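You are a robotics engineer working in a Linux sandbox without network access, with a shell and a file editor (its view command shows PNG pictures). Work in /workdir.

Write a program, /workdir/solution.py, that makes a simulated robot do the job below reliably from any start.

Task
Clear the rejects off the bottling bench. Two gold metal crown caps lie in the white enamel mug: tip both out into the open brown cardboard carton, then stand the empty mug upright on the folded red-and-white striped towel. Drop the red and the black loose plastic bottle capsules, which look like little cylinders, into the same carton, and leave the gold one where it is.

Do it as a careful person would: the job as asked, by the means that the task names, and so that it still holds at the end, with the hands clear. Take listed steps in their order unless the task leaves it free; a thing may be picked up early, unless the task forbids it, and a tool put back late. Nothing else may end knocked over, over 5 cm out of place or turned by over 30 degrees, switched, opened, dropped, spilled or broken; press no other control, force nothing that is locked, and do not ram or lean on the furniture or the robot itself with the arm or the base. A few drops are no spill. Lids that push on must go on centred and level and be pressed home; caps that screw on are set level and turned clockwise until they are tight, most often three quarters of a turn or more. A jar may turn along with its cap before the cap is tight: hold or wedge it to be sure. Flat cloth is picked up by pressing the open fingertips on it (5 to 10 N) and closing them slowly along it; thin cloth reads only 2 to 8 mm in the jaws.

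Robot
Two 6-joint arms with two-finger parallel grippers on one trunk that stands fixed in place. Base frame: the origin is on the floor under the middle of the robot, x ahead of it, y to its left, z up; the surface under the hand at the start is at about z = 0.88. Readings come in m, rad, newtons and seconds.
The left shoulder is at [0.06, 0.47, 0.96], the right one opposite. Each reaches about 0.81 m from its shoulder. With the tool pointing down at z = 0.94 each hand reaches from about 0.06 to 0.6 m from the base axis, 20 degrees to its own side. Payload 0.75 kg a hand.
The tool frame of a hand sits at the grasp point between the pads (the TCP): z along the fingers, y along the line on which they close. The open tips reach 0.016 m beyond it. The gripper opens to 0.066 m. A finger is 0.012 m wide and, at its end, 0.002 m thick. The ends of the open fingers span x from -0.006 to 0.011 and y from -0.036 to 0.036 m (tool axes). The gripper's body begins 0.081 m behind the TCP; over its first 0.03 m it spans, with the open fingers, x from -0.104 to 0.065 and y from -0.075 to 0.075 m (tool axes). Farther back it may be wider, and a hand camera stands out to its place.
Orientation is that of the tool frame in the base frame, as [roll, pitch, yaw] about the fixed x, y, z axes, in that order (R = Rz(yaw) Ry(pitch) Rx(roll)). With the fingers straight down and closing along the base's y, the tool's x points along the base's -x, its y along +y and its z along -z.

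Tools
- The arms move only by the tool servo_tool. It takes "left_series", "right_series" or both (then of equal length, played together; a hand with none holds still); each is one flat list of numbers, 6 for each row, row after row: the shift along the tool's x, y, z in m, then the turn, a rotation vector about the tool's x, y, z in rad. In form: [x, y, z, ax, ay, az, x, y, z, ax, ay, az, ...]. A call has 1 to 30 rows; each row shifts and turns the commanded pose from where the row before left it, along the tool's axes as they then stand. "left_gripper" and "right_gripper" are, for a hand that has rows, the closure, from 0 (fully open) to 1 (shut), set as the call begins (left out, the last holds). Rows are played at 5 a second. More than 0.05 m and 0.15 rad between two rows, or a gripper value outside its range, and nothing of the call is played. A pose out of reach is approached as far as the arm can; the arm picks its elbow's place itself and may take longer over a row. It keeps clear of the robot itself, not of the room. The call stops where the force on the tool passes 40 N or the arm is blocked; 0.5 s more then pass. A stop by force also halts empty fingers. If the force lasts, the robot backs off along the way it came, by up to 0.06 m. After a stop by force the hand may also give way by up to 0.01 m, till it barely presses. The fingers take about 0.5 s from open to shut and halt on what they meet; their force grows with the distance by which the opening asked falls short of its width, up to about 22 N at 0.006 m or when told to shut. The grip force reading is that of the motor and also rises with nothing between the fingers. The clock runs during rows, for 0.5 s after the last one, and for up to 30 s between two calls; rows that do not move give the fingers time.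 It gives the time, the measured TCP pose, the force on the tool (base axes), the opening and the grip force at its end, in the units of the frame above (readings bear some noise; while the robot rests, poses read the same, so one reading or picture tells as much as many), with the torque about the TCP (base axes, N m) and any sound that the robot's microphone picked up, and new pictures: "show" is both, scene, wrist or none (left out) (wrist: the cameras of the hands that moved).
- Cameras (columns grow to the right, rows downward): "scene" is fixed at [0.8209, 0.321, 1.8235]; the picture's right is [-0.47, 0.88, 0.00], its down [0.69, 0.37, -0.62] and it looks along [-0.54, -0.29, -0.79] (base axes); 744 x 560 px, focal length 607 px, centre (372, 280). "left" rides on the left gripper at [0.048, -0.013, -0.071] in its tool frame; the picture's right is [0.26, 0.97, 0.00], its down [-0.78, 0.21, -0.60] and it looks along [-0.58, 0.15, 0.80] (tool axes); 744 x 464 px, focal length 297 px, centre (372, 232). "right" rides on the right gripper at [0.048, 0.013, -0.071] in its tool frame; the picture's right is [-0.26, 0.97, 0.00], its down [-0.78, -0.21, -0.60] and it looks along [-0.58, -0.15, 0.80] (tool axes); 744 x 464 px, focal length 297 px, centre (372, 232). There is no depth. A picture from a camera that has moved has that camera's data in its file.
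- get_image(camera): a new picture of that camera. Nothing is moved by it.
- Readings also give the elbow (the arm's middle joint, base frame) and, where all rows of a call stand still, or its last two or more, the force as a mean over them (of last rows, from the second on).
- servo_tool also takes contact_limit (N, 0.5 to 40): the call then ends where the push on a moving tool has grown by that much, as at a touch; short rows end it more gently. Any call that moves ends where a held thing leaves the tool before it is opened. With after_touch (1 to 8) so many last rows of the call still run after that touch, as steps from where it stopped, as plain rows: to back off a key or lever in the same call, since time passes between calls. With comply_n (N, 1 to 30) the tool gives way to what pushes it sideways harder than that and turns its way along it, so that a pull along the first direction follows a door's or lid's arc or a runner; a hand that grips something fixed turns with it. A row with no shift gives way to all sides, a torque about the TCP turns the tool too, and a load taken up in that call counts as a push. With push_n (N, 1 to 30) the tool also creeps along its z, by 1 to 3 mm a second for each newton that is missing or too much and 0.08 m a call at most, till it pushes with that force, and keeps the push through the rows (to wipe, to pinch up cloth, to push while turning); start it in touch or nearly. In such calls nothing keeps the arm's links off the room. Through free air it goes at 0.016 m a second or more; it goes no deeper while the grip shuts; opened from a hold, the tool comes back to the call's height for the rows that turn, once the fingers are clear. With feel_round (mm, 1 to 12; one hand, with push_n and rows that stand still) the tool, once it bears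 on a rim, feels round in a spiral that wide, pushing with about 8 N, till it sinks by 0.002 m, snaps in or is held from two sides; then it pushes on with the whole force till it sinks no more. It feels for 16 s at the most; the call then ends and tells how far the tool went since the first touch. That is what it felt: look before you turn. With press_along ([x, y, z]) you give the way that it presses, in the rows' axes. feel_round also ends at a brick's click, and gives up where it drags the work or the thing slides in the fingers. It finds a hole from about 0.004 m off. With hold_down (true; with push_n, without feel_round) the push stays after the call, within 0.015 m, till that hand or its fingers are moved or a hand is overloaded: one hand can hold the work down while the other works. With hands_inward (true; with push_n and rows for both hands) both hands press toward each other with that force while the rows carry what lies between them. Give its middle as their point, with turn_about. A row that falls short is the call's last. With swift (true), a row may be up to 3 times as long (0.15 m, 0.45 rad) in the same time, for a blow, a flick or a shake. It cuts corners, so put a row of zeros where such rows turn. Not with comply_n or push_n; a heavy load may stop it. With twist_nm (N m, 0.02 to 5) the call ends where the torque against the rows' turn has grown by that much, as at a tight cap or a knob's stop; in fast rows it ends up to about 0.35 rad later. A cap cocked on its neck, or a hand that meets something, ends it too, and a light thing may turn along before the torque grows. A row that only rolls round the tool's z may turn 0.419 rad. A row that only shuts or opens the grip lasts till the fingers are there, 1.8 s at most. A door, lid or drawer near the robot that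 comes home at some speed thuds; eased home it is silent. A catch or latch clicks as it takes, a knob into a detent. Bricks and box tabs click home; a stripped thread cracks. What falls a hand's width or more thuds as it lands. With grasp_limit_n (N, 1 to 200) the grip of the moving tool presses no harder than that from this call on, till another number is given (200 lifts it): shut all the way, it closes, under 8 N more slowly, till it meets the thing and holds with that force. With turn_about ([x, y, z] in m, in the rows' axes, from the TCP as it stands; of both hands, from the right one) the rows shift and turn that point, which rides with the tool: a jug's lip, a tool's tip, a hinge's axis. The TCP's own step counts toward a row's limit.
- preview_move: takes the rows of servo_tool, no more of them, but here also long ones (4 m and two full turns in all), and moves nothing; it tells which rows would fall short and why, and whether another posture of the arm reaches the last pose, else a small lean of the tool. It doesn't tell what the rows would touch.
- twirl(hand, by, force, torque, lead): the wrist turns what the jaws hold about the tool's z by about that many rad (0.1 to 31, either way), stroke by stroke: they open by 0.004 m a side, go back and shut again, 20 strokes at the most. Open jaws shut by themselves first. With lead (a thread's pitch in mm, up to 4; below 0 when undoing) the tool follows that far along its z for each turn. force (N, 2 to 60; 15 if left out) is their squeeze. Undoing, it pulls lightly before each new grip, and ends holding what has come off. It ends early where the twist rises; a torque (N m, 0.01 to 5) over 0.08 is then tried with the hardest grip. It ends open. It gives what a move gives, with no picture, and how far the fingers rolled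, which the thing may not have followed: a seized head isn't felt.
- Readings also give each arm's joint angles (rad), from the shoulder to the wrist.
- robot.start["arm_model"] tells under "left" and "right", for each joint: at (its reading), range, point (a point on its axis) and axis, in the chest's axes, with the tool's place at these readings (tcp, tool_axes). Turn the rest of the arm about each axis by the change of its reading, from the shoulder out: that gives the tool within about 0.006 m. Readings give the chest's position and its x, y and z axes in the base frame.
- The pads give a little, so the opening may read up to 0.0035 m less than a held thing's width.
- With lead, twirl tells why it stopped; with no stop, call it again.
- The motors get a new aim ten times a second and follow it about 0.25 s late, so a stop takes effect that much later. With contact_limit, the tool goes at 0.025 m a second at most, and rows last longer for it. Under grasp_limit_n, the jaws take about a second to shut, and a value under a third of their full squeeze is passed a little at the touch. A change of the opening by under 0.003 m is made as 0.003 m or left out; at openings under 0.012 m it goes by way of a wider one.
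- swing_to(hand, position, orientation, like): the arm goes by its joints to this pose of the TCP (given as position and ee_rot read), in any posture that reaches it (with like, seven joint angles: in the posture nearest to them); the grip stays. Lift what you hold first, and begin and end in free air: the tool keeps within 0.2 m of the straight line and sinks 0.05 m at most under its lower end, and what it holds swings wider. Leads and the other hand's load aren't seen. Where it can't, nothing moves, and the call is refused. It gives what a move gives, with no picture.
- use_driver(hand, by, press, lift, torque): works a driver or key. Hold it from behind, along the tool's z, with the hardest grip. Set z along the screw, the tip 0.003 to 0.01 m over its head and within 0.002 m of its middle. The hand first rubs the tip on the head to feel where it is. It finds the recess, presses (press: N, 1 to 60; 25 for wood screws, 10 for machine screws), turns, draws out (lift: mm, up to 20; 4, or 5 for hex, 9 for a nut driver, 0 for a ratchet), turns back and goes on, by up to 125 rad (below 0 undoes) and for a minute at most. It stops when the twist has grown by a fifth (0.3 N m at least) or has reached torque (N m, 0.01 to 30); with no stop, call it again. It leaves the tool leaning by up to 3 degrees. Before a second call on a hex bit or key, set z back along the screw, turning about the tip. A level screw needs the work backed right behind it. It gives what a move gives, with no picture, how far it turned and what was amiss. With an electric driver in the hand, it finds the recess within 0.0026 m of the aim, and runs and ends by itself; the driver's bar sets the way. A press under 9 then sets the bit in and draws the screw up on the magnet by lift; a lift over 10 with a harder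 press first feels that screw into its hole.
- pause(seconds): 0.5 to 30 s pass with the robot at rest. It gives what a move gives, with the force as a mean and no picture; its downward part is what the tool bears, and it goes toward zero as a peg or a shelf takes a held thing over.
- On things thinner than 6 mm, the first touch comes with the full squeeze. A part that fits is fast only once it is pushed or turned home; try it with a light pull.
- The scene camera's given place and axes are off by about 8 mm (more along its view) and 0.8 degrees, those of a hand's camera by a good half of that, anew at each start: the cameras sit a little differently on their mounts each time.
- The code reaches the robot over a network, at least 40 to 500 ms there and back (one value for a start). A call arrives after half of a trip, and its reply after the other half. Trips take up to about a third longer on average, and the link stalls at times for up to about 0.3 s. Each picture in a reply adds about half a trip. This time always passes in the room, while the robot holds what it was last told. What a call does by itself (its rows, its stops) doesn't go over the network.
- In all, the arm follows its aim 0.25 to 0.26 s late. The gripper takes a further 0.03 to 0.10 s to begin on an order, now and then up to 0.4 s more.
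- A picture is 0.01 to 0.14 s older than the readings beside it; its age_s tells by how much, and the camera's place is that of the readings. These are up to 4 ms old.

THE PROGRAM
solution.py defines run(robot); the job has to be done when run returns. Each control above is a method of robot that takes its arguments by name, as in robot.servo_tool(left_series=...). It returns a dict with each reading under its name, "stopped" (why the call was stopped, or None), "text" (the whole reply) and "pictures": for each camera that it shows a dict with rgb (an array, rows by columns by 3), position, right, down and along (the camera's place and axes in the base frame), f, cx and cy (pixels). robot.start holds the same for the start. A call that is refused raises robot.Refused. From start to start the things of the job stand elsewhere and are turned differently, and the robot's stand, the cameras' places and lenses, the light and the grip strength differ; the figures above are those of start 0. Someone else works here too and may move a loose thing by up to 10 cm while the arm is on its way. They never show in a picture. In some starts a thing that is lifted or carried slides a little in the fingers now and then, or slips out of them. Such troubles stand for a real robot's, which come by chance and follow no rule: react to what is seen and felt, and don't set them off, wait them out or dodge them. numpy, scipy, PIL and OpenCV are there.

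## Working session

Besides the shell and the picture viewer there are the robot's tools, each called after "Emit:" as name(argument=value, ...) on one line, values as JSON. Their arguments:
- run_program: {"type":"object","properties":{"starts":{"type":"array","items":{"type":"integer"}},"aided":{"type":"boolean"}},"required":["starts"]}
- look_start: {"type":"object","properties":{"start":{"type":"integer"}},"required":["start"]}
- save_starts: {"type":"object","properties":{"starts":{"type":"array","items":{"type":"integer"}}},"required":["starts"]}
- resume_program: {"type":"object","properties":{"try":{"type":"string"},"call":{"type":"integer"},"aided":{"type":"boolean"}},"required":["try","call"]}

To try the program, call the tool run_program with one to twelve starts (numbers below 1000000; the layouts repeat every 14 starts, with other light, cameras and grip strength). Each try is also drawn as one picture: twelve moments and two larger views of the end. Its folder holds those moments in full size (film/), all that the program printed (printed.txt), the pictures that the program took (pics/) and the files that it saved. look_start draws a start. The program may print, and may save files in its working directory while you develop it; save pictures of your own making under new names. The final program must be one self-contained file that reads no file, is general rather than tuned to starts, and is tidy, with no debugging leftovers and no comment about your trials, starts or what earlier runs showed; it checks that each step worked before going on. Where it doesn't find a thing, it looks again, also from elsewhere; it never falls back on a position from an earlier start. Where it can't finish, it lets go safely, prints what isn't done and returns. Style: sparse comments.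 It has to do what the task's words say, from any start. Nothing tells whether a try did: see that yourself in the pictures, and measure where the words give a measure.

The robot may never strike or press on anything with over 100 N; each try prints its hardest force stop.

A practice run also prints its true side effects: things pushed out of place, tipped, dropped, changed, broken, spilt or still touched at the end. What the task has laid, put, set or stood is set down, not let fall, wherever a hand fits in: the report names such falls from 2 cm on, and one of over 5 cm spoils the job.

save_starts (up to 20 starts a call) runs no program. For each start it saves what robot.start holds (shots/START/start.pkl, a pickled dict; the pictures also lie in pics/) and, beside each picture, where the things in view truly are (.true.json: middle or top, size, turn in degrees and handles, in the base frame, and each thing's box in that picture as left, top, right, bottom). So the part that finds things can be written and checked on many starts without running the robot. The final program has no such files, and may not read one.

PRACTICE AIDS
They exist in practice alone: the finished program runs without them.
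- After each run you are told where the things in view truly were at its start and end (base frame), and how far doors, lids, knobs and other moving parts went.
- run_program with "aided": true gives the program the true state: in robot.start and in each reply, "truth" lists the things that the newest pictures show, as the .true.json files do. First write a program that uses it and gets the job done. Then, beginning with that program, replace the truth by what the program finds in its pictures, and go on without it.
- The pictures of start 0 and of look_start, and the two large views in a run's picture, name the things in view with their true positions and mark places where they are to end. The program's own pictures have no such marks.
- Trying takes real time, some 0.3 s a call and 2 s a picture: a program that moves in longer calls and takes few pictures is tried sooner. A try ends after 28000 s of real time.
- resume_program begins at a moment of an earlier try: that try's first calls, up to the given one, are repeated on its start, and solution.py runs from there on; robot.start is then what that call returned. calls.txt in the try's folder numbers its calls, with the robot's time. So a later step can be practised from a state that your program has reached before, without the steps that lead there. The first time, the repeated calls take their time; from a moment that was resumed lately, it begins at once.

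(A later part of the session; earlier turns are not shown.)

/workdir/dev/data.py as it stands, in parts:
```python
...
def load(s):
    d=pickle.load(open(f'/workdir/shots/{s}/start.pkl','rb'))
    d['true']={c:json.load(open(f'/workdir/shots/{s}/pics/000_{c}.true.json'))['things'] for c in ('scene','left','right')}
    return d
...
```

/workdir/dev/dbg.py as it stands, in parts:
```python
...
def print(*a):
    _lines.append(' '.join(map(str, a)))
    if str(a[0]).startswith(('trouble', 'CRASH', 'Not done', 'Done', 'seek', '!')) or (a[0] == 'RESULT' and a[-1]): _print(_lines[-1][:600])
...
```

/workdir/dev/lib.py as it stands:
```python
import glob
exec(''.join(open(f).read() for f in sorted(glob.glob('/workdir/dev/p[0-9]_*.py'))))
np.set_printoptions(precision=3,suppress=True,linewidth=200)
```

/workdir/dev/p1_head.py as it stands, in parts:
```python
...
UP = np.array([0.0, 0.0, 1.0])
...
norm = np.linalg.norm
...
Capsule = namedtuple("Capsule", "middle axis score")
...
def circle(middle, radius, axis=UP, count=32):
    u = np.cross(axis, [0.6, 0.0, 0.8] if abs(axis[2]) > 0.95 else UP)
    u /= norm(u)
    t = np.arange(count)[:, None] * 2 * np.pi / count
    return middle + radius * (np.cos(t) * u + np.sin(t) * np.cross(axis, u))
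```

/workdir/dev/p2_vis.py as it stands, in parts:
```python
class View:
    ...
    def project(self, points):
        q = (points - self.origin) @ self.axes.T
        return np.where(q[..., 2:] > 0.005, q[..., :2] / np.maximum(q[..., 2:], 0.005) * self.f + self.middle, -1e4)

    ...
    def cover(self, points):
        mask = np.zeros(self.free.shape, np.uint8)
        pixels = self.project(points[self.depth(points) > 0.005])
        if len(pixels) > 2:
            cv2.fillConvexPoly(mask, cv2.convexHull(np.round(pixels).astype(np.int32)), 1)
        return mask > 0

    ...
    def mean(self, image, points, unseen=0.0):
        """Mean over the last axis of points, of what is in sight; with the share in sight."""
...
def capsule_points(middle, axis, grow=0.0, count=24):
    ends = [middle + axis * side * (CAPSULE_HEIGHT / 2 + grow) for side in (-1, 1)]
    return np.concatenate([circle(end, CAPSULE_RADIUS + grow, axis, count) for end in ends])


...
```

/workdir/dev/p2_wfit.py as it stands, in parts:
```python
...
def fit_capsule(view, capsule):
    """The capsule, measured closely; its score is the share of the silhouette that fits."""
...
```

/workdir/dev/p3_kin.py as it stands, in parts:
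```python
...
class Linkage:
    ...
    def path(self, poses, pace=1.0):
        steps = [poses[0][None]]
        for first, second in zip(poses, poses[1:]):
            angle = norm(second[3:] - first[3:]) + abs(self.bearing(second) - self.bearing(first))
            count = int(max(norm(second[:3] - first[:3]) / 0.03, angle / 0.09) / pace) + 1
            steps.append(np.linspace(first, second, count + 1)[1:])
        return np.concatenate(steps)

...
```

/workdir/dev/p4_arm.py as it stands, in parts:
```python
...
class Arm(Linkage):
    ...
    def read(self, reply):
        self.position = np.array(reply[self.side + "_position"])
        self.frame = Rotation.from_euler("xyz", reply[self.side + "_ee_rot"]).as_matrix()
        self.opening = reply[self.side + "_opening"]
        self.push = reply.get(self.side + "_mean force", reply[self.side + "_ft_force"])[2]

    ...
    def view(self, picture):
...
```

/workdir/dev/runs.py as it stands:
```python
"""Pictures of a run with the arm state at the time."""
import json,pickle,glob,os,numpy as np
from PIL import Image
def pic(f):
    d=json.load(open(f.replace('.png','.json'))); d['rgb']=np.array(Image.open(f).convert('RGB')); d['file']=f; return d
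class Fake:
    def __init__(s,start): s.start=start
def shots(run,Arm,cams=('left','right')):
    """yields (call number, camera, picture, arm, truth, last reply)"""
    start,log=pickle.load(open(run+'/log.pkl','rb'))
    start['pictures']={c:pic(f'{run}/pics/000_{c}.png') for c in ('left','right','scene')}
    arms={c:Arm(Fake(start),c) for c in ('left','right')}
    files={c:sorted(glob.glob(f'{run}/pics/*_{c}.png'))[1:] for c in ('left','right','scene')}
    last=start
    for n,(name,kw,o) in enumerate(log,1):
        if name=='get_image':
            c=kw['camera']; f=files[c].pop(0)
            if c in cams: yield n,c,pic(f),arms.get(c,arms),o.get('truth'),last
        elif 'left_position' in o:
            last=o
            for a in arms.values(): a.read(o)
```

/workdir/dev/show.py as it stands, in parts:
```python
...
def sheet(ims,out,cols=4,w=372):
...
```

View /tmp/a.png

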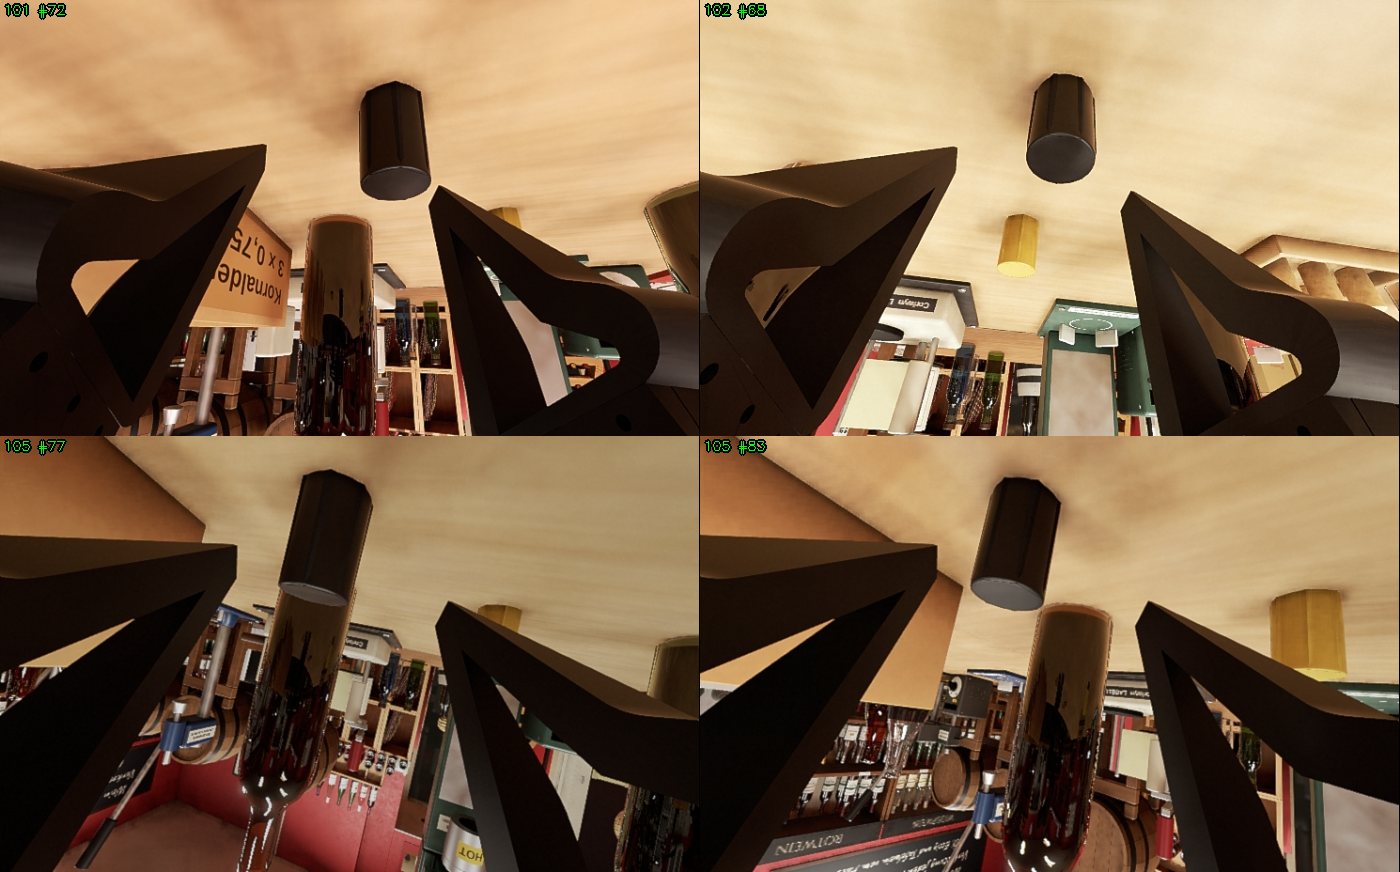

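```bash
cd /workdir && cat > dev/t_c4.py <<'E'
exec(open('/workdir/dev/lib.py').read())
import sys; sys.path.insert(0,'/workdir/dev')
from runs import *; from show import sheet
ims=[]
for s in range(100,107):
    for n,c,p,arm,truth,last in shots(f'/workdir/runs/009_start{s}',Arm,('left',)):
        v=arm.view(p)
        for t in truth:
            if t['name']=='shrink capsule' and np.linalg.norm(np.array(t['centre'])-arm.position)<0.25 and n<75:
                l,tp,r,b=t['box']
                if r-l<15: continue
                sl=(slice(int(tp+.25*(b-tp)),int(tp+.5*(b-tp))),slice(int(l+.3*(r-l)),int(r-.3*(r-l))))
                s2=(slice(int(tp+.85*(b-tp)),int(tp+.92*(b-tp))),slice(int(l+.4*(r-l)),int(r-.4*(r-l))))
                f=lambda sl:np.array([np.median(x[sl]) for x in (v.light,v.red,v.blue)]).round(2)
                print(s,n,round(arm.position[2],2),t['box'],'side',f(sl),'top',f(s2),v.free[sl].mean().round(1), np.round(v.bench_colour))
E
python3 dev/t_c4.py; python3 -c "
import pickle
s,l=pickle.load(open('/workdir/runs/009_start100/log.pkl','rb'))
print([o for n,k,o in l if n=='get_image' and k['camera']=='left'][0]['truth'][:3])"
```

```text
[{'name': 'enamel mug', 'centre': [0.383, -0.472, 0.937], 'size': [0.118, 0.086, 0.08], 'yaw': -160.0, 'tilt': 0, 'foot_top_z': [0.897, 0.977], 'handles': [[0.33, -0.491, 0.947]]}, {'name': 'empty waste carton', 'centre': [0.394, 0.025, 0.935], 'size': [0.24, 0.17, 0.11], 'yaw': 177.0, 'tilt': 0, 'foot_top_z': [0.88, 0.99]}, {'name': 'crown cap', 'centre': [0.3, -0.024, 0.887], 'size': [0.032, 0.031, 0.007], 'yaw': -173.0, 'tilt': 0, 'foot_top_z': [0.884, 0.891]}]Traceback (most recent call last):
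  File "/workdir/dev/t_c4.py", line 10, in <module>
    l,tp,r,b=t['box']
             ~^^^^^^^
KeyError: 'box'
```

```bash
cd /workdir && python3 -c "
import pickle
s,l=pickle.load(open('/workdir/runs/009_start100/log.pkl','rb'))
for n,k,o in [x for x in l if x[0]=='get_image' and x[1]['camera']=='left'][:2]:
    print([t for t in o['truth'] if 'caps' in t['name']]); print(o.keys(), o['text'])"; cat runs/009_start100/pics/000_left.json; ls runs/009_start100/pics | head -8
```

```text
[{'name': 'shrink capsule', 'centre': [0.352, 0.327, 0.905], 'size': [0.037, 0.036, 0.05], 'yaw': 123.0, 'tilt': 0, 'foot_top_z': [0.88, 0.93]}, {'name': 'shrink capsule', 'centre': [0.417, 0.249, 0.905], 'size': [0.037, 0.036, 0.05], 'yaw': -9.0, 'tilt': 0, 'foot_top_z': [0.88, 0.93]}]
dict_keys(['stopped', 'text', 'taken', 'truth']) taken
[{'name': 'shrink capsule', 'centre': [0.352, 0.327, 0.905], 'size': [0.037, 0.036, 0.05], 'yaw': 123.0, 'tilt': 0, 'foot_top_z': [0.88, 0.93]}, {'name': 'shrink capsule', 'centre': [0.417, 0.249, 0.905], 'size': [0.037, 0.036, 0.05], 'yaw': -9.0, 'tilt': 0, 'foot_top_z': [0.88, 0.93]}]
dict_keys(['stopped', 'text', 'taken', 'truth']) taken
{"position": [0.2535, 0.457, 1.2285], "right": [-0.2548, 0.967, 0.0004], "down": [0.7811, 0.2056, 0.5896], "along": [0.5701, 0.1506, -0.8077], "f": 297.3, "cx": 372.0, "cy": 232.0, "age_s": 0.026}000_left.json
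000_left.png
000_right.json
000_right.png
000_scene.json
000_scene.png
001_scene.json
001_scene.png
```

```bash
cd /workdir && cat > dev/t_c4.py <<'E'
exec(open('/workdir/dev/lib.py').read())
import sys; sys.path.insert(0,'/workdir/dev')
from runs import *; from show import sheet
ims=[]
for s in range(100,107):
    k=0
    for n,c,p,arm,truth,last in shots(f'/workdir/runs/009_start{s}',Arm,('left',)):
        v=arm.view(p)
        T=[t for t in truth if t['name']=='shrink capsule' and np.linalg.norm(np.array(t['centre'])-arm.position)<0.1]
        if not T or n>80: continue
        t=min(T,key=lambda t:np.linalg.norm(np.array(t['centre'])-arm.position-arm.frame[:,2]*0.04))
        c=Capsule(np.array(t['centre']),UP,0)
        for _ in range(3): c=fit_capsule(v,c)
        body=v.cover(capsule_points(c.middle,UP,-0.004))&(v.free>0); top=v.cover(circle(c.middle+0.025*UP,0.013))&(v.free>0)
        side=body&~v.cover(circle(c.middle+0.025*UP,0.02))
        f=lambda sl:np.array([np.median(x[sl]) for x in (v.light,v.red,v.blue)]).round(2) if sl.any() else None
        print(s,n,round(arm.position[2],2),(c.middle-t['centre']).round(3),round(c.score,2),'side',f(side),'top',f(top),round(top.sum()/max(body.sum(),1),2), np.round(v.bench_colour))
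        im=p['rgb'][...,::-1].copy(); cv2.polylines(im,[cv2.convexHull(np.int32(v.project(capsule_points(c.middle,UP))))],True,(0,255,0),1)
        ims.append((f'{s} #{n}',im))
sheet(ims,'/tmp/a.png',5,300); print(len(ims))
E
python3 dev/t_c4.py
```

```text
100 50 0.97 [ 0.     0.004 -0.003] 1.0 side [-2.1   1.07 -0.  ] top [-1.6   0.81  0.22] 0.4 [242. 209. 158.]
100 55 0.91 [ 0.001 -0.    -0.002] 0.85 side [-2.17  1.14  0.05] top [-1.7   0.82  0.12] 0.26 [242. 209. 158.]
100 68 0.95 [ 0.001 -0.003 -0.005] 1.0 side [-2.07  0.29 -0.19] top [-1.23  0.02  0.13] 0.18 [242. 209. 158.]
100 73 0.91 [ 0.001 -0.005 -0.004] 0.89 side [-2.38  0.3  -0.09] top [-1.27  0.11  0.07] 0.06 [242. 209. 158.]
101 49 0.97 [-0.014  0.013  0.006] 0.39 side [-1.8   1.01  0.  ] top [-0.06  0.02 -0.05] 0.25 [236. 201. 156.]
101 54 0.9 [-0.022  0.008  0.006] 0.56 side [-2.4   0.93 -0.06] top [-1.35  0.12 -0.13] 0.04 [236. 201. 156.]
101 72 0.96 [-0.004  0.005 -0.004] 1.0 side [-2.    0.33 -0.26] top [-1.37  0.12  0.08] 0.26 [236. 201. 156.]
101 78 0.96 [-0.003  0.004 -0.004] 0.99 side [-1.98  0.33 -0.26] top [-1.45  0.13  0.08] 0.27 [236. 201. 156.]
102 50 0.97 [ 0.002 -0.002  0.004] 0.86 side [-1.54  1.04 -0.03] top [-0.71  0.49  0.12] 0.27 [233. 211. 172.]
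102 55 0.92 [0.002 0.    0.003] 0.96 side [-1.89  1.06 -0.15] top [-0.95  0.49  0.04] 0.15 [233. 211. 172.]
102 68 0.98 [-0.    -0.002  0.002] 0.97 side [-1.55  0.25 -0.29] top [-1.4   0.09  0.02] 0.39 [233. 211. 172.]
102 74 0.98 [-0.001 -0.002  0.002] 0.96 side [-1.6   0.26 -0.3 ] top [-1.46  0.09  0.01] 0.4 [233. 211. 172.]
102 80 0.98 [-0.    -0.002  0.002] 0.98 side [-1.71  0.26 -0.31] top [-1.56  0.1   0.  ] 0.39 [233. 211. 172.]
103 51 0.97 [-0.002  0.001 -0.   ] 0.98 side [-1.88  1.07 -0.04] top [-1.41  0.78  0.22] 0.41 [209. 177. 130.]
103 53 0.91 [-0.001  0.001 -0.001] 0.96 side [-1.98  1.13 -0.03] top [-1.87  1.04  0.17] 0.29 [209. 177. 130.]
103 66 0.96 [ 0.     0.    -0.002] 1.0 side [-2.15  0.34 -0.21] top [-1.33  0.02  0.14] 0.28 [209. 177. 130.]
103 73 0.91 [ 0.001 -0.001 -0.001] 0.86 side [-2.22  0.34 -0.17] top [-1.32  0.09  0.05] 0.16 [209. 177. 130.]
104 47 0.94 [ 0.004 -0.015  0.004] 0.77 side [-1.76  1.13  0.09] top [-0.43  0.4   0.21] 0.03 [196. 168. 123.]
104 53 0.94 [ 0.002 -0.014  0.006] 0.63 side [-1.86  1.14  0.07] top [-0.96  0.39  0.08] 0.03 [196. 168. 123.]
104 59 0.94 [ 0.002 -0.014  0.005] 0.67 side [-1.76  1.13  0.08] top [-0.82  0.4   0.08] 0.03 [196. 168. 123.]
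104 65 0.92 [ 0.009 -0.014  0.003] 0.89 side [-2.34  1.16 -0.04] top [-2.1   1.2   0.13] 0.07 [196. 168. 123.]
105 51 0.95 [ 0.002  0.    -0.007] 0.99 side [-2.08  1.08 -0.07] top [-1.16  0.89  0.24] 0.18 [213. 187. 143.]
105 57 0.9 [ 0.003 -0.002 -0.006] 0.88 side [-2.4   1.16 -0.01] top [-2.32  1.22  0.12] 0.04 [213. 187. 143.]
105 77 0.94 [-0.001 -0.    -0.005] 0.78 side [-2.07  0.28 -0.17] top [-1.    0.06  0.09] 0.1 [213. 187. 143.]
106 48 0.97 [-0.002  0.005 -0.005] 0.99 side [-1.76  1.04 -0.02] top [-0.73  0.38  0.22] 0.41 [219. 190. 148.]
106 53 0.9 [-0.     0.002 -0.003] 0.99 side [-2.16  1.11 -0.04] top [-1.12  0.38  0.18] 0.23 [219. 190. 148.]
106 67 0.96 [ 0.001  0.007 -0.007] 0.97 side [-2.08  0.32 -0.24] top [-1.33  0.02  0.13] 0.28 [219. 190. 148.]
106 70 0.9 [ 0.002  0.003 -0.005] 0.91 side [-2.35  0.32 -0.15] top [-1.44  0.13  0.02] 0.12 [219. 190. 148.]
28
```

View /tmp/a.png

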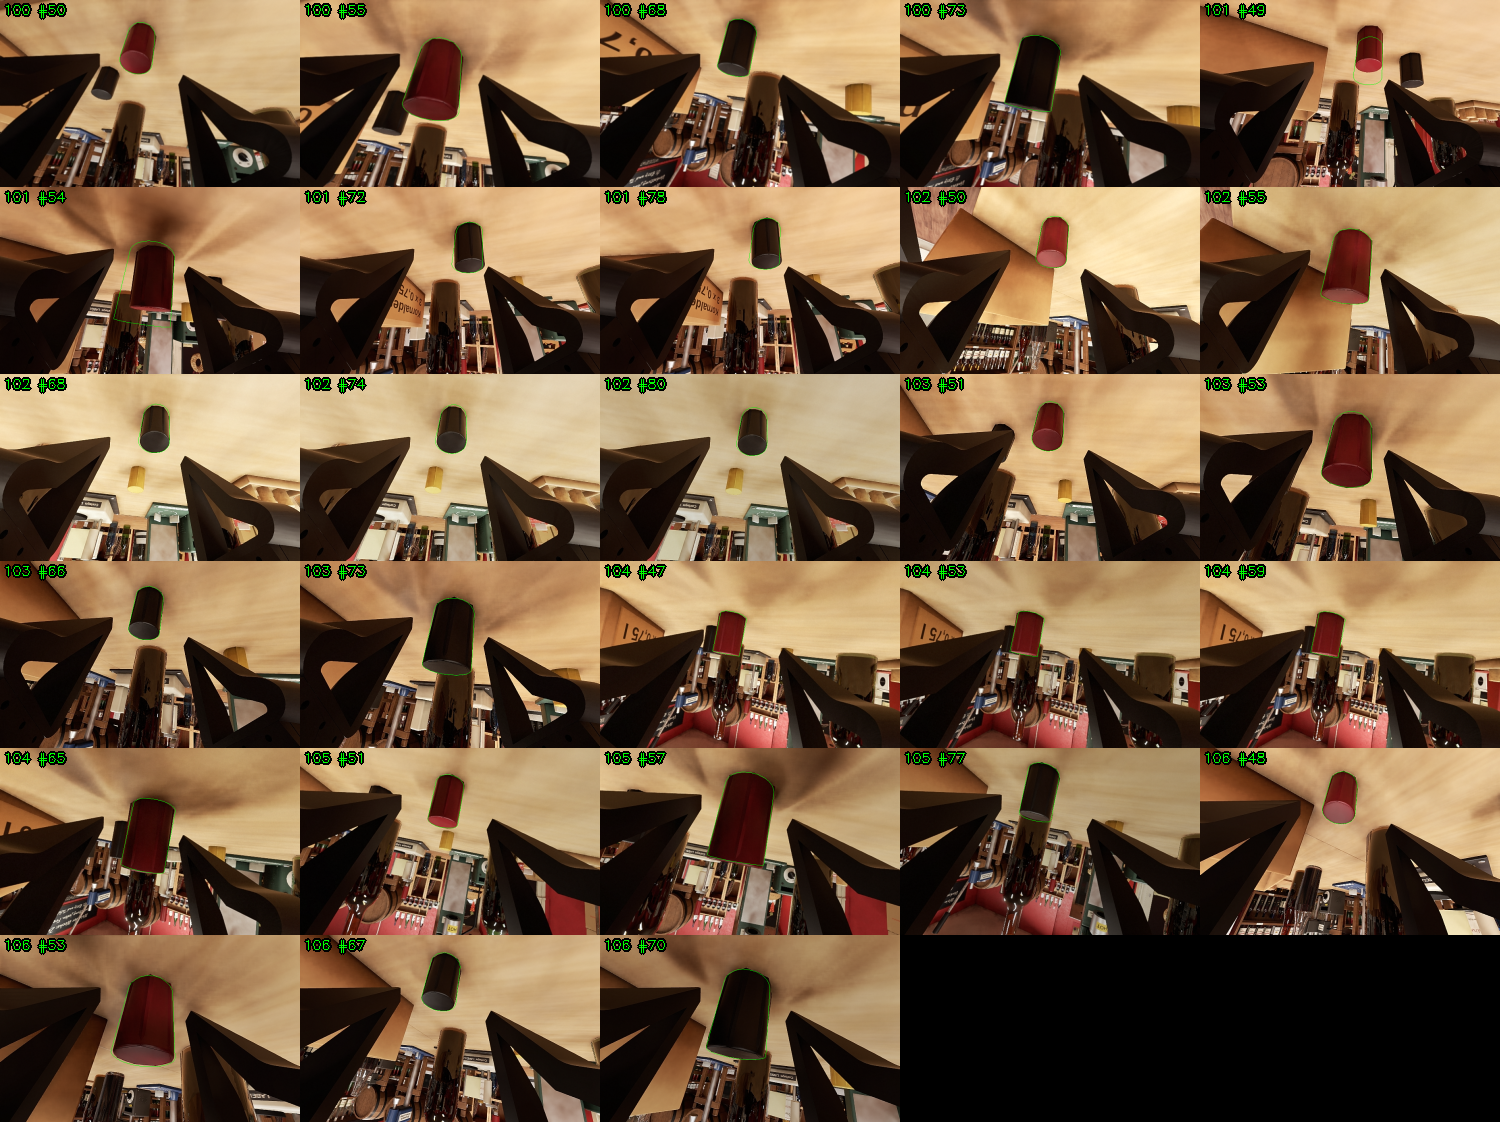

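```bash
cd /workdir && for s in 100 101 102 103 104 105 106; do echo == $s; grep -v "^  #" runs/009_start$s/log.txt | grep "^survey\|^grasp\|^bottles" | sed 's/Box(xy=array//; s/yaw=[^[]*//; s/array//g' | cut -c1-260 | head -7; done
```

```text
== 100
survey ([ 0.392, -0.465]), [[0.572, -0.07], [0.564, 0.25], [0.572, -0.17]] {'mug': [([ 0.384, -0.15 ])], 'red': [([0.352, 0.324])], 'black': [([0.418, 0.244]), ([0.283, 0.429]), ([0.282, 0.384])]}
grasp [ 0.339 -0.136  0.957  0.     0.    -0.349]
survey ([ 0.392, -0.465]), [[0.58, -0.074], [0.56, 0.25], [0.572, -0.17]] {'mug': [([ 0.402, -0.472])], 'red': [([0.352, 0.324])], 'black': [([0.418, 0.244]), ([0.283, 0.429]), ([0.282, 0.383])]}
bottles [[0.548, 0.262], [0.58, -0.074], [0.572, -0.17]]
grasp [0.353 0.337 0.908 0.349 0.    0.   ]
survey ([ 0.392, -0.465]), [[0.576, -0.07], [0.556, 0.25], [0.572, -0.17]] {'mug': [([ 0.402, -0.472])], 'red': [], 'black': [([0.418, 0.244]), ([0.282, 0.431]), ([0.284, 0.367])]}
bottles [[0.547, 0.252], [0.576, -0.07], [0.572, -0.17]]
== 101
survey ([ 0.348, -0.468]), [[0.592, -0.186], [0.584, 0.298], [0.596, 0.606]] {'mug': [([ 0.402, -0.172])], 'red': [([0.385, 0.233])], 'black': [([0.415, 0.313])]}
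grasp [ 0.367 -0.162  0.953  0.     0.    -0.349]
survey ([ 0.348, -0.468]), [[0.592, -0.19], [0.584, 0.298], [0.596, 0.606]] {'mug': [([ 0.346, -0.462])], 'red': [([0.385, 0.233])], 'black': [([0.415, 0.313])]}
bottles [[0.536, 0.237], [0.592, -0.19], [0.584, 0.298], [0.596, 0.606]]
grasp [ 0.36   0.225  0.914  0.37   0.37  -0.785]
survey ([ 0.348, -0.468]), [[0.592, -0.19], [0.596, 0.598], [0.584, 0.298]] {'mug': [([ 0.356, -0.46 ])], 'red': [], 'black': []}
bottles [[0.519, 0.523], [0.563, 0.227], [0.592, -0.19], [0.596, 0.598]]
== 102
survey ([ 0.447, -0.413]), [[0.608, 0.25], [0.624, -0.17], [0.624, -0.066], [0.616, 0.582]] {'mug': [([ 0.442, -0.152])], 'red': [([0.366, 0.26 ])], 'black': [([0.477, 0.435]), ([0.213, 0.541])]}
grasp [ 0.401 -0.128  0.959  0.     0.    -0.349]
survey ([ 0.447, -0.413]), [[0.608, 0.25], [0.632, -0.166], [0.624, -0.066], [0.616, 0.582]] {'mug': [([ 0.44 , -0.416])], 'red': [([0.366, 0.26 ])], 'black': [([0.477, 0.435]), ([0.213, 0.541])]}
bottles [[0.608, 0.25], [0.632, -0.166], [0.624, -0.066]]
grasp [ 0.385  0.248  0.913  0.453 -0.262  0.524]
survey ([ 0.447, -0.413]), [[0.608, 0.25], [0.624, -0.17], [0.624, -0.066], [0.616, 0.582]] {'mug': [([ 0.44 , -0.416])], 'red': [], 'black': [([0.479, 0.433]), ([0.215, 0.541]), ([0.217, 0.221])]}
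bottles [[0.651, 0.564], [0.608, 0.25], [0.624, -0.17], [0.624, -0.066]]
== 103
survey ([ 0.492, -0.455]), [[0.7, 0.534], [0.684, 0.198], [0.7, -0.218], [0.704, -0.114]] {'mug': [([ 0.516, -0.204])], 'red': [([0.508, 0.332])], 'black': [([0.542, 0.257]), ([0.227, 0.469])]}
grasp [ 0.47  -0.172  0.956  0.     0.    -0.349]
survey ([ 0.492, -0.455]), [[0.7, 0.534], [0.688, 0.198], [0.7, -0.222], [0.704, -0.114]] {'mug': [([ 0.492, -0.452])], 'red': [([0.508, 0.332])], 'black': [([0.542, 0.257]), ([0.227, 0.469])]}
bottles [[0.678, 0.204], [0.7, 0.534], [0.7, -0.222], [0.704, -0.114]]
grasp [0.507 0.336 0.912 0.349 0.    0.   ]
survey ([ 0.492, -0.455]), [[0.7, 0.534], [0.688, 0.194], [0.7, -0.222], [0.704, -0.114]] {'mug': [([ 0.492, -0.452])], 'red': [], 'black': [([0.544, 0.252])]}
bottles [[0.689, 0.193], [0.7, 0.534], [0.7, -0.222], [0.704, -0.114]]
== 104
survey ([ 0.401, -0.409]), [[0.628, 0.298], [0.644, -0.118], [0.64, -0.022], [0.648, 0.626]] {'mug': [([ 0.456, -0.104])], 'red': [([0.419, 0.412])], 'black': [([0.471, 0.346]), ([0.232, 0.094]), ([ 0.235, -0.124])]}
grasp [ 0.418 -0.088  0.956  0.     0.    -0.349]
survey ([ 0.401, -0.409]), [[0.628, 0.298], [0.644, -0.118], [0.64, -0.022], [0.648, 0.626]] {'mug': [([ 0.398, -0.402])], 'red': [([0.417, 0.412])], 'black': [([0.471, 0.346]), ([0.233, 0.095]), ([ 0.236, -0.126])]}
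bottles [[0.597, 0.32], [0.644, -0.118], [0.64, -0.022], [0.648, 0.626]]
grasp [ 0.415  0.421  0.896  0.756 -0.436  0.524]
survey ([ 0.401, -0.409]), [[0.628, 0.298], [0.644, -0.118], [0.64, -0.022], [0.648, 0.626]] {'mug': [([ 0.398, -0.402])], 'red': [([0.418, 0.412])], 'black': [([0.471, 0.346]), ([0.232, 0.094]), ([ 0.232, -0.124])]}
bottles [[0.606, 0.312], [0.644, -0.118], [0.64, -0.022], [0.648, 0.626]]
== 105
survey ([ 0.342, -0.504]), [[0.528, 0.262], [0.548, -0.166], [0.544, 0.598], [0.54, -0.058]] {'mug': [([ 0.352, -0.148])], 'red': [([0.341, 0.433])], 'black': [([0.39 , 0.311]), ([ 0.233, -0.175])]}
grasp [ 0.308 -0.128  0.959  0.     0.    -0.349]
survey ([ 0.342, -0.504]), [[0.528, 0.262], [0.548, -0.166], [0.544, 0.598], [0.54, -0.062]] {'mug': [([ 0.352, -0.504])], 'red': [([0.341, 0.433])], 'black': [([0.393, 0.31 ]), ([ 0.229, -0.191])]}
bottles [[0.518, 0.573], [0.374, 0.305], [0.528, 0.262], [0.548, -0.166], [0.54, -0.062]]
grasp [0.324 0.421 0.9   0.698 0.    0.   ]
survey ([ 0.342, -0.504]), [[0.524, 0.258], [0.548, -0.166], [0.544, 0.598], [0.54, -0.058], [0.374, 0.305]] {'mug': [([ 0.352, -0.504])], 'red': [], 'black': [([ 0.229, -0.191])]}
bottles [[0.51, 0.258], [0.548, -0.166], [0.544, 0.598], [0.54, -0.058]]
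== 106
survey ([ 0.373, -0.459]), [[0.596, -0.246], [0.596, -0.142], [0.572, 0.182], [0.592, 0.502], [0.7, -0.086], [0.604, -0.042]] {'mug': [([ 0.404, -0.23 ])], 'red': [([0.443, 0.201])], 'black': [([0.367, 0.243]), ([0.503, 0.035])]}
grasp [ 0.371 -0.206  0.953  0.     0.    -0.349]
survey ([ 0.373, -0.459]), [[0.596, -0.246], [0.596, -0.142], [0.572, 0.182], [0.592, 0.502], [0.596, -0.042], [0.7, -0.086]] {'mug': [([ 0.372, -0.466])], 'red': [([0.443, 0.201])], 'black': [([0.367, 0.243]), ([0.505, 0.022])]}
bottles [[0.567, 0.181], [0.596, -0.246], [0.596, -0.142], [0.592, 0.502], [0.7, -0.086]]
grasp [ 0.444  0.208  0.906  0.302 -0.175  0.524]
survey ([ 0.373, -0.459]), [[0.596, -0.246], [0.596, -0.142], [0.572, 0.182], [0.592, 0.502], [0.7, -0.086], [0.608, -0.046]] {'mug': [([ 0.372, -0.466])], 'red': [], 'black': [([0.367, 0.243]), ([0.505, 0.038])]}
bottles [[0.553, 0.187], [0.596, -0.246], [0.596, -0.142], [0.592, 0.502], [0.7, -0.086]]
```

```bash
cd /workdir && cat dev/t_scene.py | head -70; cat dev/t_lay.py | head -30
```

```text
import sys,time;sys.path.insert(0,'/workdir/dev')
from lib import *;from data import *;from show import sheet
def scene(d):
    v=View(d['pictures']['scene'])
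    for side in ('left','right'):
        k=Linkage(d,side);v.hide_balls(*k.balls(np.array(d[side+'_position']),Rotation.from_euler('xyz',d[side+'_ee_rot']).as_matrix(),hand_balls(.066)))
    return v
def true_bottles(s):
    m=np.array(get(s,'enamel mug')[0]['centre'][:2])
    return m+np.array([[.175,.415],[.19,.745],[.19,-.005],[.19,.095]])
if __name__=='__main__':
  np.set_printoptions(precision=0)
  for s in STARTS[int(sys.argv[1]):int(sys.argv[2])]:
    d=load(s);v=scene(d)
    mug=np.array(get(s,'enamel mug')[0]['centre'][:2])+[0,.016];C=get(s,'empty waste carton')[0];T=get(s,'folded tea towel')[0]
    caps=np.array(sorted(c['centre'][:2] for c in get(s,'shrink capsule')))[:2]
    c=find_carton(v,(.24,.66,-.3,.4));e=c.xy-C["centre"][:2]
    out=f'{s:3d} e{e*1000}'
    v.hide(np.concatenate([at(box_edges(c.xy,c.yaw,CARTON_HALF+.003,4)[0],z) for z in (BENCH,CARTON_TOP)]))
    t=time.time();B=find_bottles(v,(.3,.76,-.45,.75));TB=true_bottles(s)
    out+=f' {time.time()-t:.1f}s B '+' '.join((f'{norm(TB-b.xy+e,axis=1).argmin()}{"" if b.outline is BOTTLES[0] else "s"}:{norm(TB-b.xy+e,axis=1).min()*1000:.0f}' if norm(TB-b.xy+e,axis=1).min()<.05 else f'FALSE{(b.xy-e-mug)*100}') for b in B)
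    for col in ('red','black'):
        f=find_capsules(v,col,(.24,.66,0,.7))
        out+=f' {col[0]} '+' '.join(f'[{norm(caps-k.middle[:2]+e,axis=1).min()*1000:.0f} {k.score*100:.0f}{"" if k.axis[2] else "L"}]' for k in f[:2])
    print(out)
import sys;sys.path.insert(0,'/workdir/dev')
from lib import *;from data import *;from show import sheet
ims=[]
for s in range(14):
    im=np.full((560,744,3),255,np.uint8)
    P=lambda p:(int(372-p[1]*480),int(540-p[0]*600*.8))
    m=np.array(get(s,'enamel mug')[0]['centre'][:2])+[0,.016]
    for t in layout(s):
        if 'size' not in t: continue
        c=np.array(t['centre']);sz=np.array(t['size'])
        if c[2]<.87 or not 0.1<c[0]<1.1: continue
        pts=box_edges(c[:2],rad(t.get('yaw',0)),sz[:2]/2,2)[0]
        R=turn('z',rad(t.get('yaw',0)))[:2,:2]
        pts=c[:2]+(np.array([[1,1],[1,-1],[-1,-1],[-1,1]])*sz[:2]/2)@R.T
        cv2.polylines(im,[np.array([P(q) for q in pts])],True,(0,0,0) if sz[2]>.1 else (0,0,255),2)
    for y in(.47,-.47): cv2.circle(im,P((.06,y)),int(.555*480),(255,0,0),1)
    C=get(s,'empty waste carton')[0];T=get(s,'folded tea towel')[0]
    print(s,'mug',m,'d',round(norm(m-[.06,-.47]),3),'carton',C['centre'][:2],C['yaw'],round(norm(np.array(C['centre'][:2])-[.06,-.47]),3),'towel',T['centre'][:2],sorted(c['centre'][:2] for c in get(s,'shrink capsule'))[:2])
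    ims.append((s,im))
sheet(ims,'/tmp/a.png',4,372)
for t in layout(0): print(t)
```

```bash
cd /workdir && cat > dev/t_b2.py <<'E'
exec(open('/workdir/dev/lib.py').read())
import sys; sys.path.insert(0,'/workdir/dev')
from runs import *; from show import sheet
ims=[]
for s in (100,101,106,102):
    for n,c,p,arms,truth,last in shots(f'/workdir/runs/009_start{s}',Arm,('scene',)):
        if n>3: ims.append((f'{s} #{n}',p['rgb'][150:,100:700,::-1].copy())); break
cv2.imwrite('/tmp/a.png',np.vstack([np.hstack([i[1] for i in ims[:2]]),np.hstack([i[1] for i in ims[2:]])]))
E
python3 dev/t_b2.py
```

```text
(no output)
```

View /tmp/a.png

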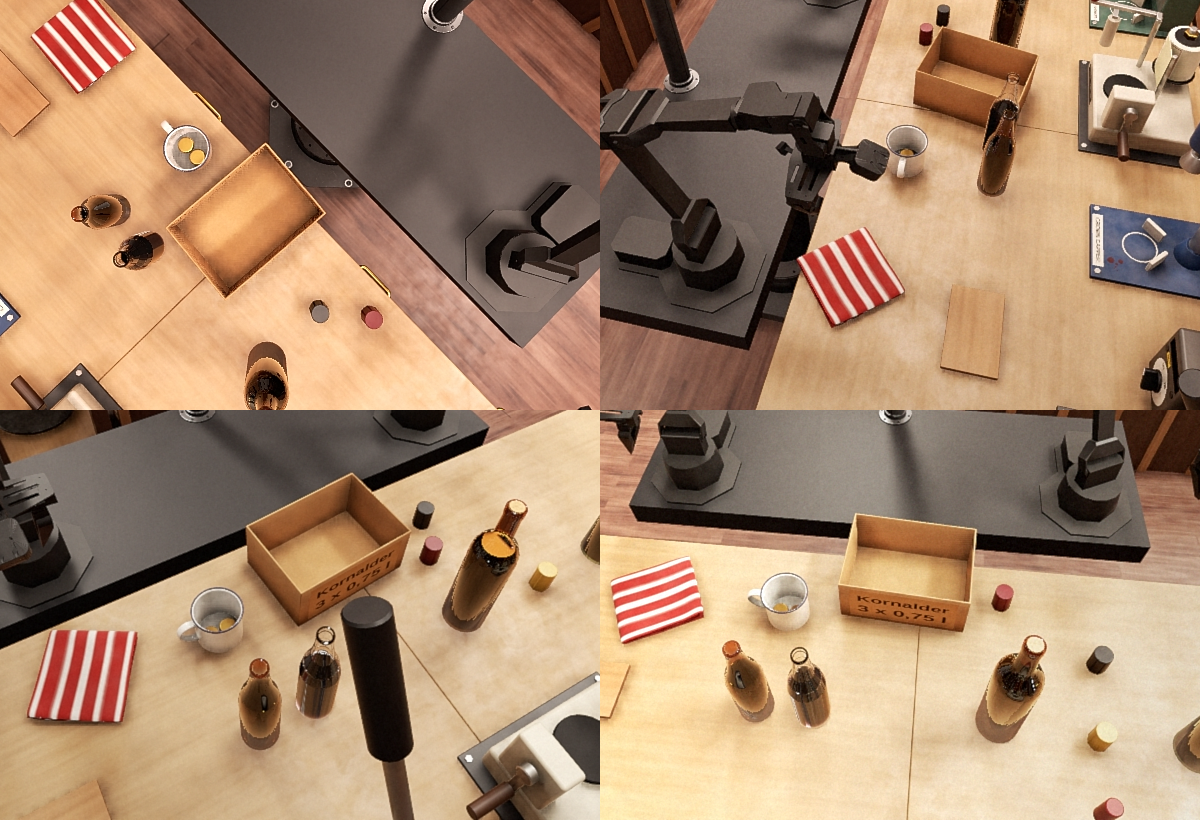

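```bash
cd /workdir && for s in 100 101 102 103 104 105 106; do echo == $s; grep -v "^  #" runs/009_start$s/log.txt | sed '/RESULT mug/,$d' | grep "^mug\|^held\|^handle\|^towel\|^carton" | sed 's/Box(xy=array//g; s/yaw=[^s]*//g; s/array//g; s/\(\.[0-9]\{3\}\)[0-9]*/\1/g' | cut -c1-110 | tr '\n' ';' ; echo; done
```

```text
== 100
carton ([0.405, 0.032]), score=0.871);carton ([0.396, 0.024]), score=0.834);mug [ 0.377 -0.152  0.972] 0.81 0.81 [ 0.322 -0.186  1.195];handle [-0.087 -0.996  0.   ] gold 0.171;towel ([ 0.377, -0.152]), score=0.0) 0.079;mug [ 0.377 -0.154  0.964] 0.73 0.76 [ 0.307 -0.172  1.089];mug [ 0.379 -0.155  0.961] 0.9 [ 0.306 -0.176  1.019];held [ 0.006 -0.035 -0.013] [ 0.06  -0.038 -0.997] 0.92 0.004;held [ 0.006 -0.04  -0.01 ] [ 0.072 -0.016 -0.997] 0.75 0.003;held [ 0.006 -0.038 -0.01 ] [ 0.049 -0.002 -0.999] 0.86 0.003;towel ([ 0.392, -0.465]), score=0.332) ([ 0.392, -0.465]), score=0.722);mug [ 0.393 -0.463  0.985] 0.9 0.88 [ 0.329 -0.448  1.187];handle [-0.966 -0.259  0.   ] gold 0.0;towel ([ 0.376, -0.46 ]), score=0.240) 0.061;
== 101
carton ([0.515, 0.102]), score=0.724);carton ([0.522, 0.066]), score=0.724);mug [ 0.403 -0.182  0.968] 0.85 0.83 [ 0.338 -0.208  1.195];handle [-0. -1.  0.] gold 0.109;towel ([ 0.403, -0.182]), score=0.0) 0.079;mug [ 0.404 -0.173  0.963] 0.81 0.89 [ 0.332 -0.201  1.08 ];mug [ 0.403 -0.168  0.963] 0.69 [ 0.333 -0.193  1.015];held [ 0.004 -0.034 -0.015] [-0.057 -0.038 -0.998] 0.95 0.003;held [ 0.004 -0.041 -0.011] [-0.064 -0.016 -0.998] 0.78 0.002;held [ 0.004 -0.035 -0.014] [-0.1   -0.01  -0.995] 0.84 0.002;towel ([ 0.346, -0.467]), score=0.516) ([ 0.348, -0.468]), score=0.742);mug [ 0.341 -0.474  0.984] 0.87 0.85 [ 0.275 -0.455  1.189];handle [-0.906 -0.423  0.   ] gold 0.0;towel ([ 0.336, -0.48 ]), score=0.168) 0.071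;
== 102
carton ([0.35 , 0.074]), score=0.724);carton ([0.35 , 0.074]), score=0.726);mug [ 0.437 -0.149  0.974] 0.7 0.72 [ 0.348 -0.214  1.184];handle [-0.087 -0.996  0.   ] gold 0.085;towel ([ 0.437, -0.149]), score=0.0) 0.079;mug [ 0.44  -0.151  0.963] 0.69 0.79 [ 0.368 -0.17   1.094];mug [ 0.445 -0.157  0.957] 0.72 [ 0.371 -0.173  1.021];held [ 0.004 -0.035 -0.019] [ 0.045 -0.038 -0.998] 0.91 0.003;held [ 0.004 -0.039 -0.016] [ 0.08   0.007 -0.997] 0.87 0.002;held [ 0.003 -0.041 -0.012] [ 0.079  0.046 -0.996] 0.68 0.002;towel ([ 0.446, -0.414]), score=0.534) ([ 0.447, -0.413]), score=0.706);mug [ 0.448 -0.404  0.988] 0.74 0.78 [ 0.382 -0.413  1.192];handle [-0.866 -0.5    0.   ] gold 0.000;towel ([ 0.445, -0.406]), score=0.164) 0.075;
== 103
carton ([0.456, 0.067]), score=0.725);carton ([0.448, 0.066]), score=0.799);mug [ 0.502 -0.197  0.971] 0.79 0.93 [ 0.414 -0.249  1.185];handle [-0.174 -0.985  0.   ] gold 0.211;towel ([ 0.502, -0.197]), score=0.0) 0.079;mug [ 0.504 -0.201  0.962] 0.76 0.88 [ 0.435 -0.206  1.09 ];mug [ 0.508 -0.205  0.958] 0.77 [ 0.434 -0.211  1.019];held [ 0.005 -0.037 -0.017] [ 0.01   0.011 -1.   ] 0.9 0.003;held [ 0.002 -0.047 -0.012] [-0.027  0.147 -0.989] 0.83 0.002;held [ 0.002 -0.043 -0.012] [-0.103  0.031 -0.994] 0.85 0.002;towel ([ 0.491, -0.454]), score=0.499) ([ 0.492, -0.455]), score=0.816);mug [ 0.491 -0.445  0.987] 0.9 0.91 [ 0.42  -0.447  1.212];handle [-0.906 -0.423  0.   ] gold 0.0;towel ([ 0.483, -0.437]), score=0.149) 0.071;
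== 104
carton ([0.363, 0.157]), score=0.817);carton ([0.371, 0.157]), score=0.833);mug [ 0.454 -0.107  0.971] 0.8 0.91 [ 0.36  -0.177  1.191];handle [-0.087 -0.996  0.   ] gold 0.152;towel ([ 0.454, -0.107]), score=0.0) 0.078;mug [ 0.454 -0.104  0.966] 0.86 0.96 [ 0.385 -0.137  1.093];mug [ 0.454 -0.102  0.963] 0.95 [ 0.387 -0.132  1.031];held [ 0.004 -0.035 -0.019] [-0.018 -0.022 -1.   ] 0.96 0.003;held [ 0.003 -0.04  -0.013] [ 0.023  0.018 -1.   ] 0.92 0.003;held [ 0.001 -0.046 -0.006] [ 0.037  0.095 -0.995] 0.81 0.003;towel ([ 0.402, -0.411]), score=0.357) ([ 0.401, -0.409]), score=0.734);mug [ 0.395 -0.401  0.986] 0.94 0.93 [ 0.33  -0.411  1.197];handle [-0.866 -0.5    0.   ] gold 0.0;towel ([ 0.396, -0.418]), score=0.160) 0.066;
== 105
carton ([0.325, 0.095]), score=0.755);carton ([0.332, 0.09 ]), score=0.756);mug [ 0.346 -0.143  0.974] 0.79 0.74 [ 0.294 -0.189  1.19 ];handle [-0.087 -0.996  0.   ] gold 0.111;towel ([ 0.346, -0.143]), score=0.0) 0.079;mug [ 0.342 -0.145  0.966] 0.84 0.91 [ 0.279 -0.169  1.085];mug [ 0.342 -0.147  0.962] 0.96 [ 0.275 -0.175  1.014];held [ 0.006 -0.034 -0.016] [ 0.035 -0.047 -0.998] 0.95 0.003;held [ 0.007 -0.039 -0.01 ] [ 0.072 -0.004 -0.997] 0.94 0.003;held [ 0.006 -0.035 -0.012] [ 0.005 -0.003 -1.   ] 0.86 0.003;towel ([ 0.341, -0.502]), score=0.291) ([ 0.342, -0.504]), score=0.527);mug [ 0.343 -0.507  0.989] 0.72 0.84 [ 0.277 -0.478  1.189];handle [-1.  0.  0.] gold 0.0;towel ([ 0.347, -0.503]), score=0.210) 0.073;
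== 106
carton ([0.38 , 0.004]), score=0.700);carton ([0.361, 0.015]), score=0.810);mug [ 0.405 -0.229  0.968] 0.92 0.89 [ 0.34  -0.258  1.199];handle [-0.087 -0.996  0.   ] gold 0.148;towel ([ 0.405, -0.229]), score=0.0) 0.079;mug [ 0.397 -0.228  0.965] 0.87 0.96 [ 0.332 -0.243  1.088];mug [ 0.396 -0.228  0.962] 0.96 [ 0.325 -0.243  1.024];held [ 0.004 -0.036 -0.012] [-0.001 -0.022 -1.   ] 0.93 0.002;held [ 0.005 -0.041 -0.006] [ 0.049  0.014 -0.999] 0.86 0.002;held [ 0.005 -0.036 -0.011] [ 0.018 -0.004 -1.   ] 0.81 0.002;towel ([ 0.372, -0.459]), score=0.565) ([ 0.373, -0.459]), score=0.733);mug [ 0.373 -0.463  0.987] 0.86 0.9 [ 0.303 -0.447  1.197];handle [-0.906 -0.423  0.   ] gold 0.0;towel ([ 0.367, -0.464]), score=0.202) 0.073;
```

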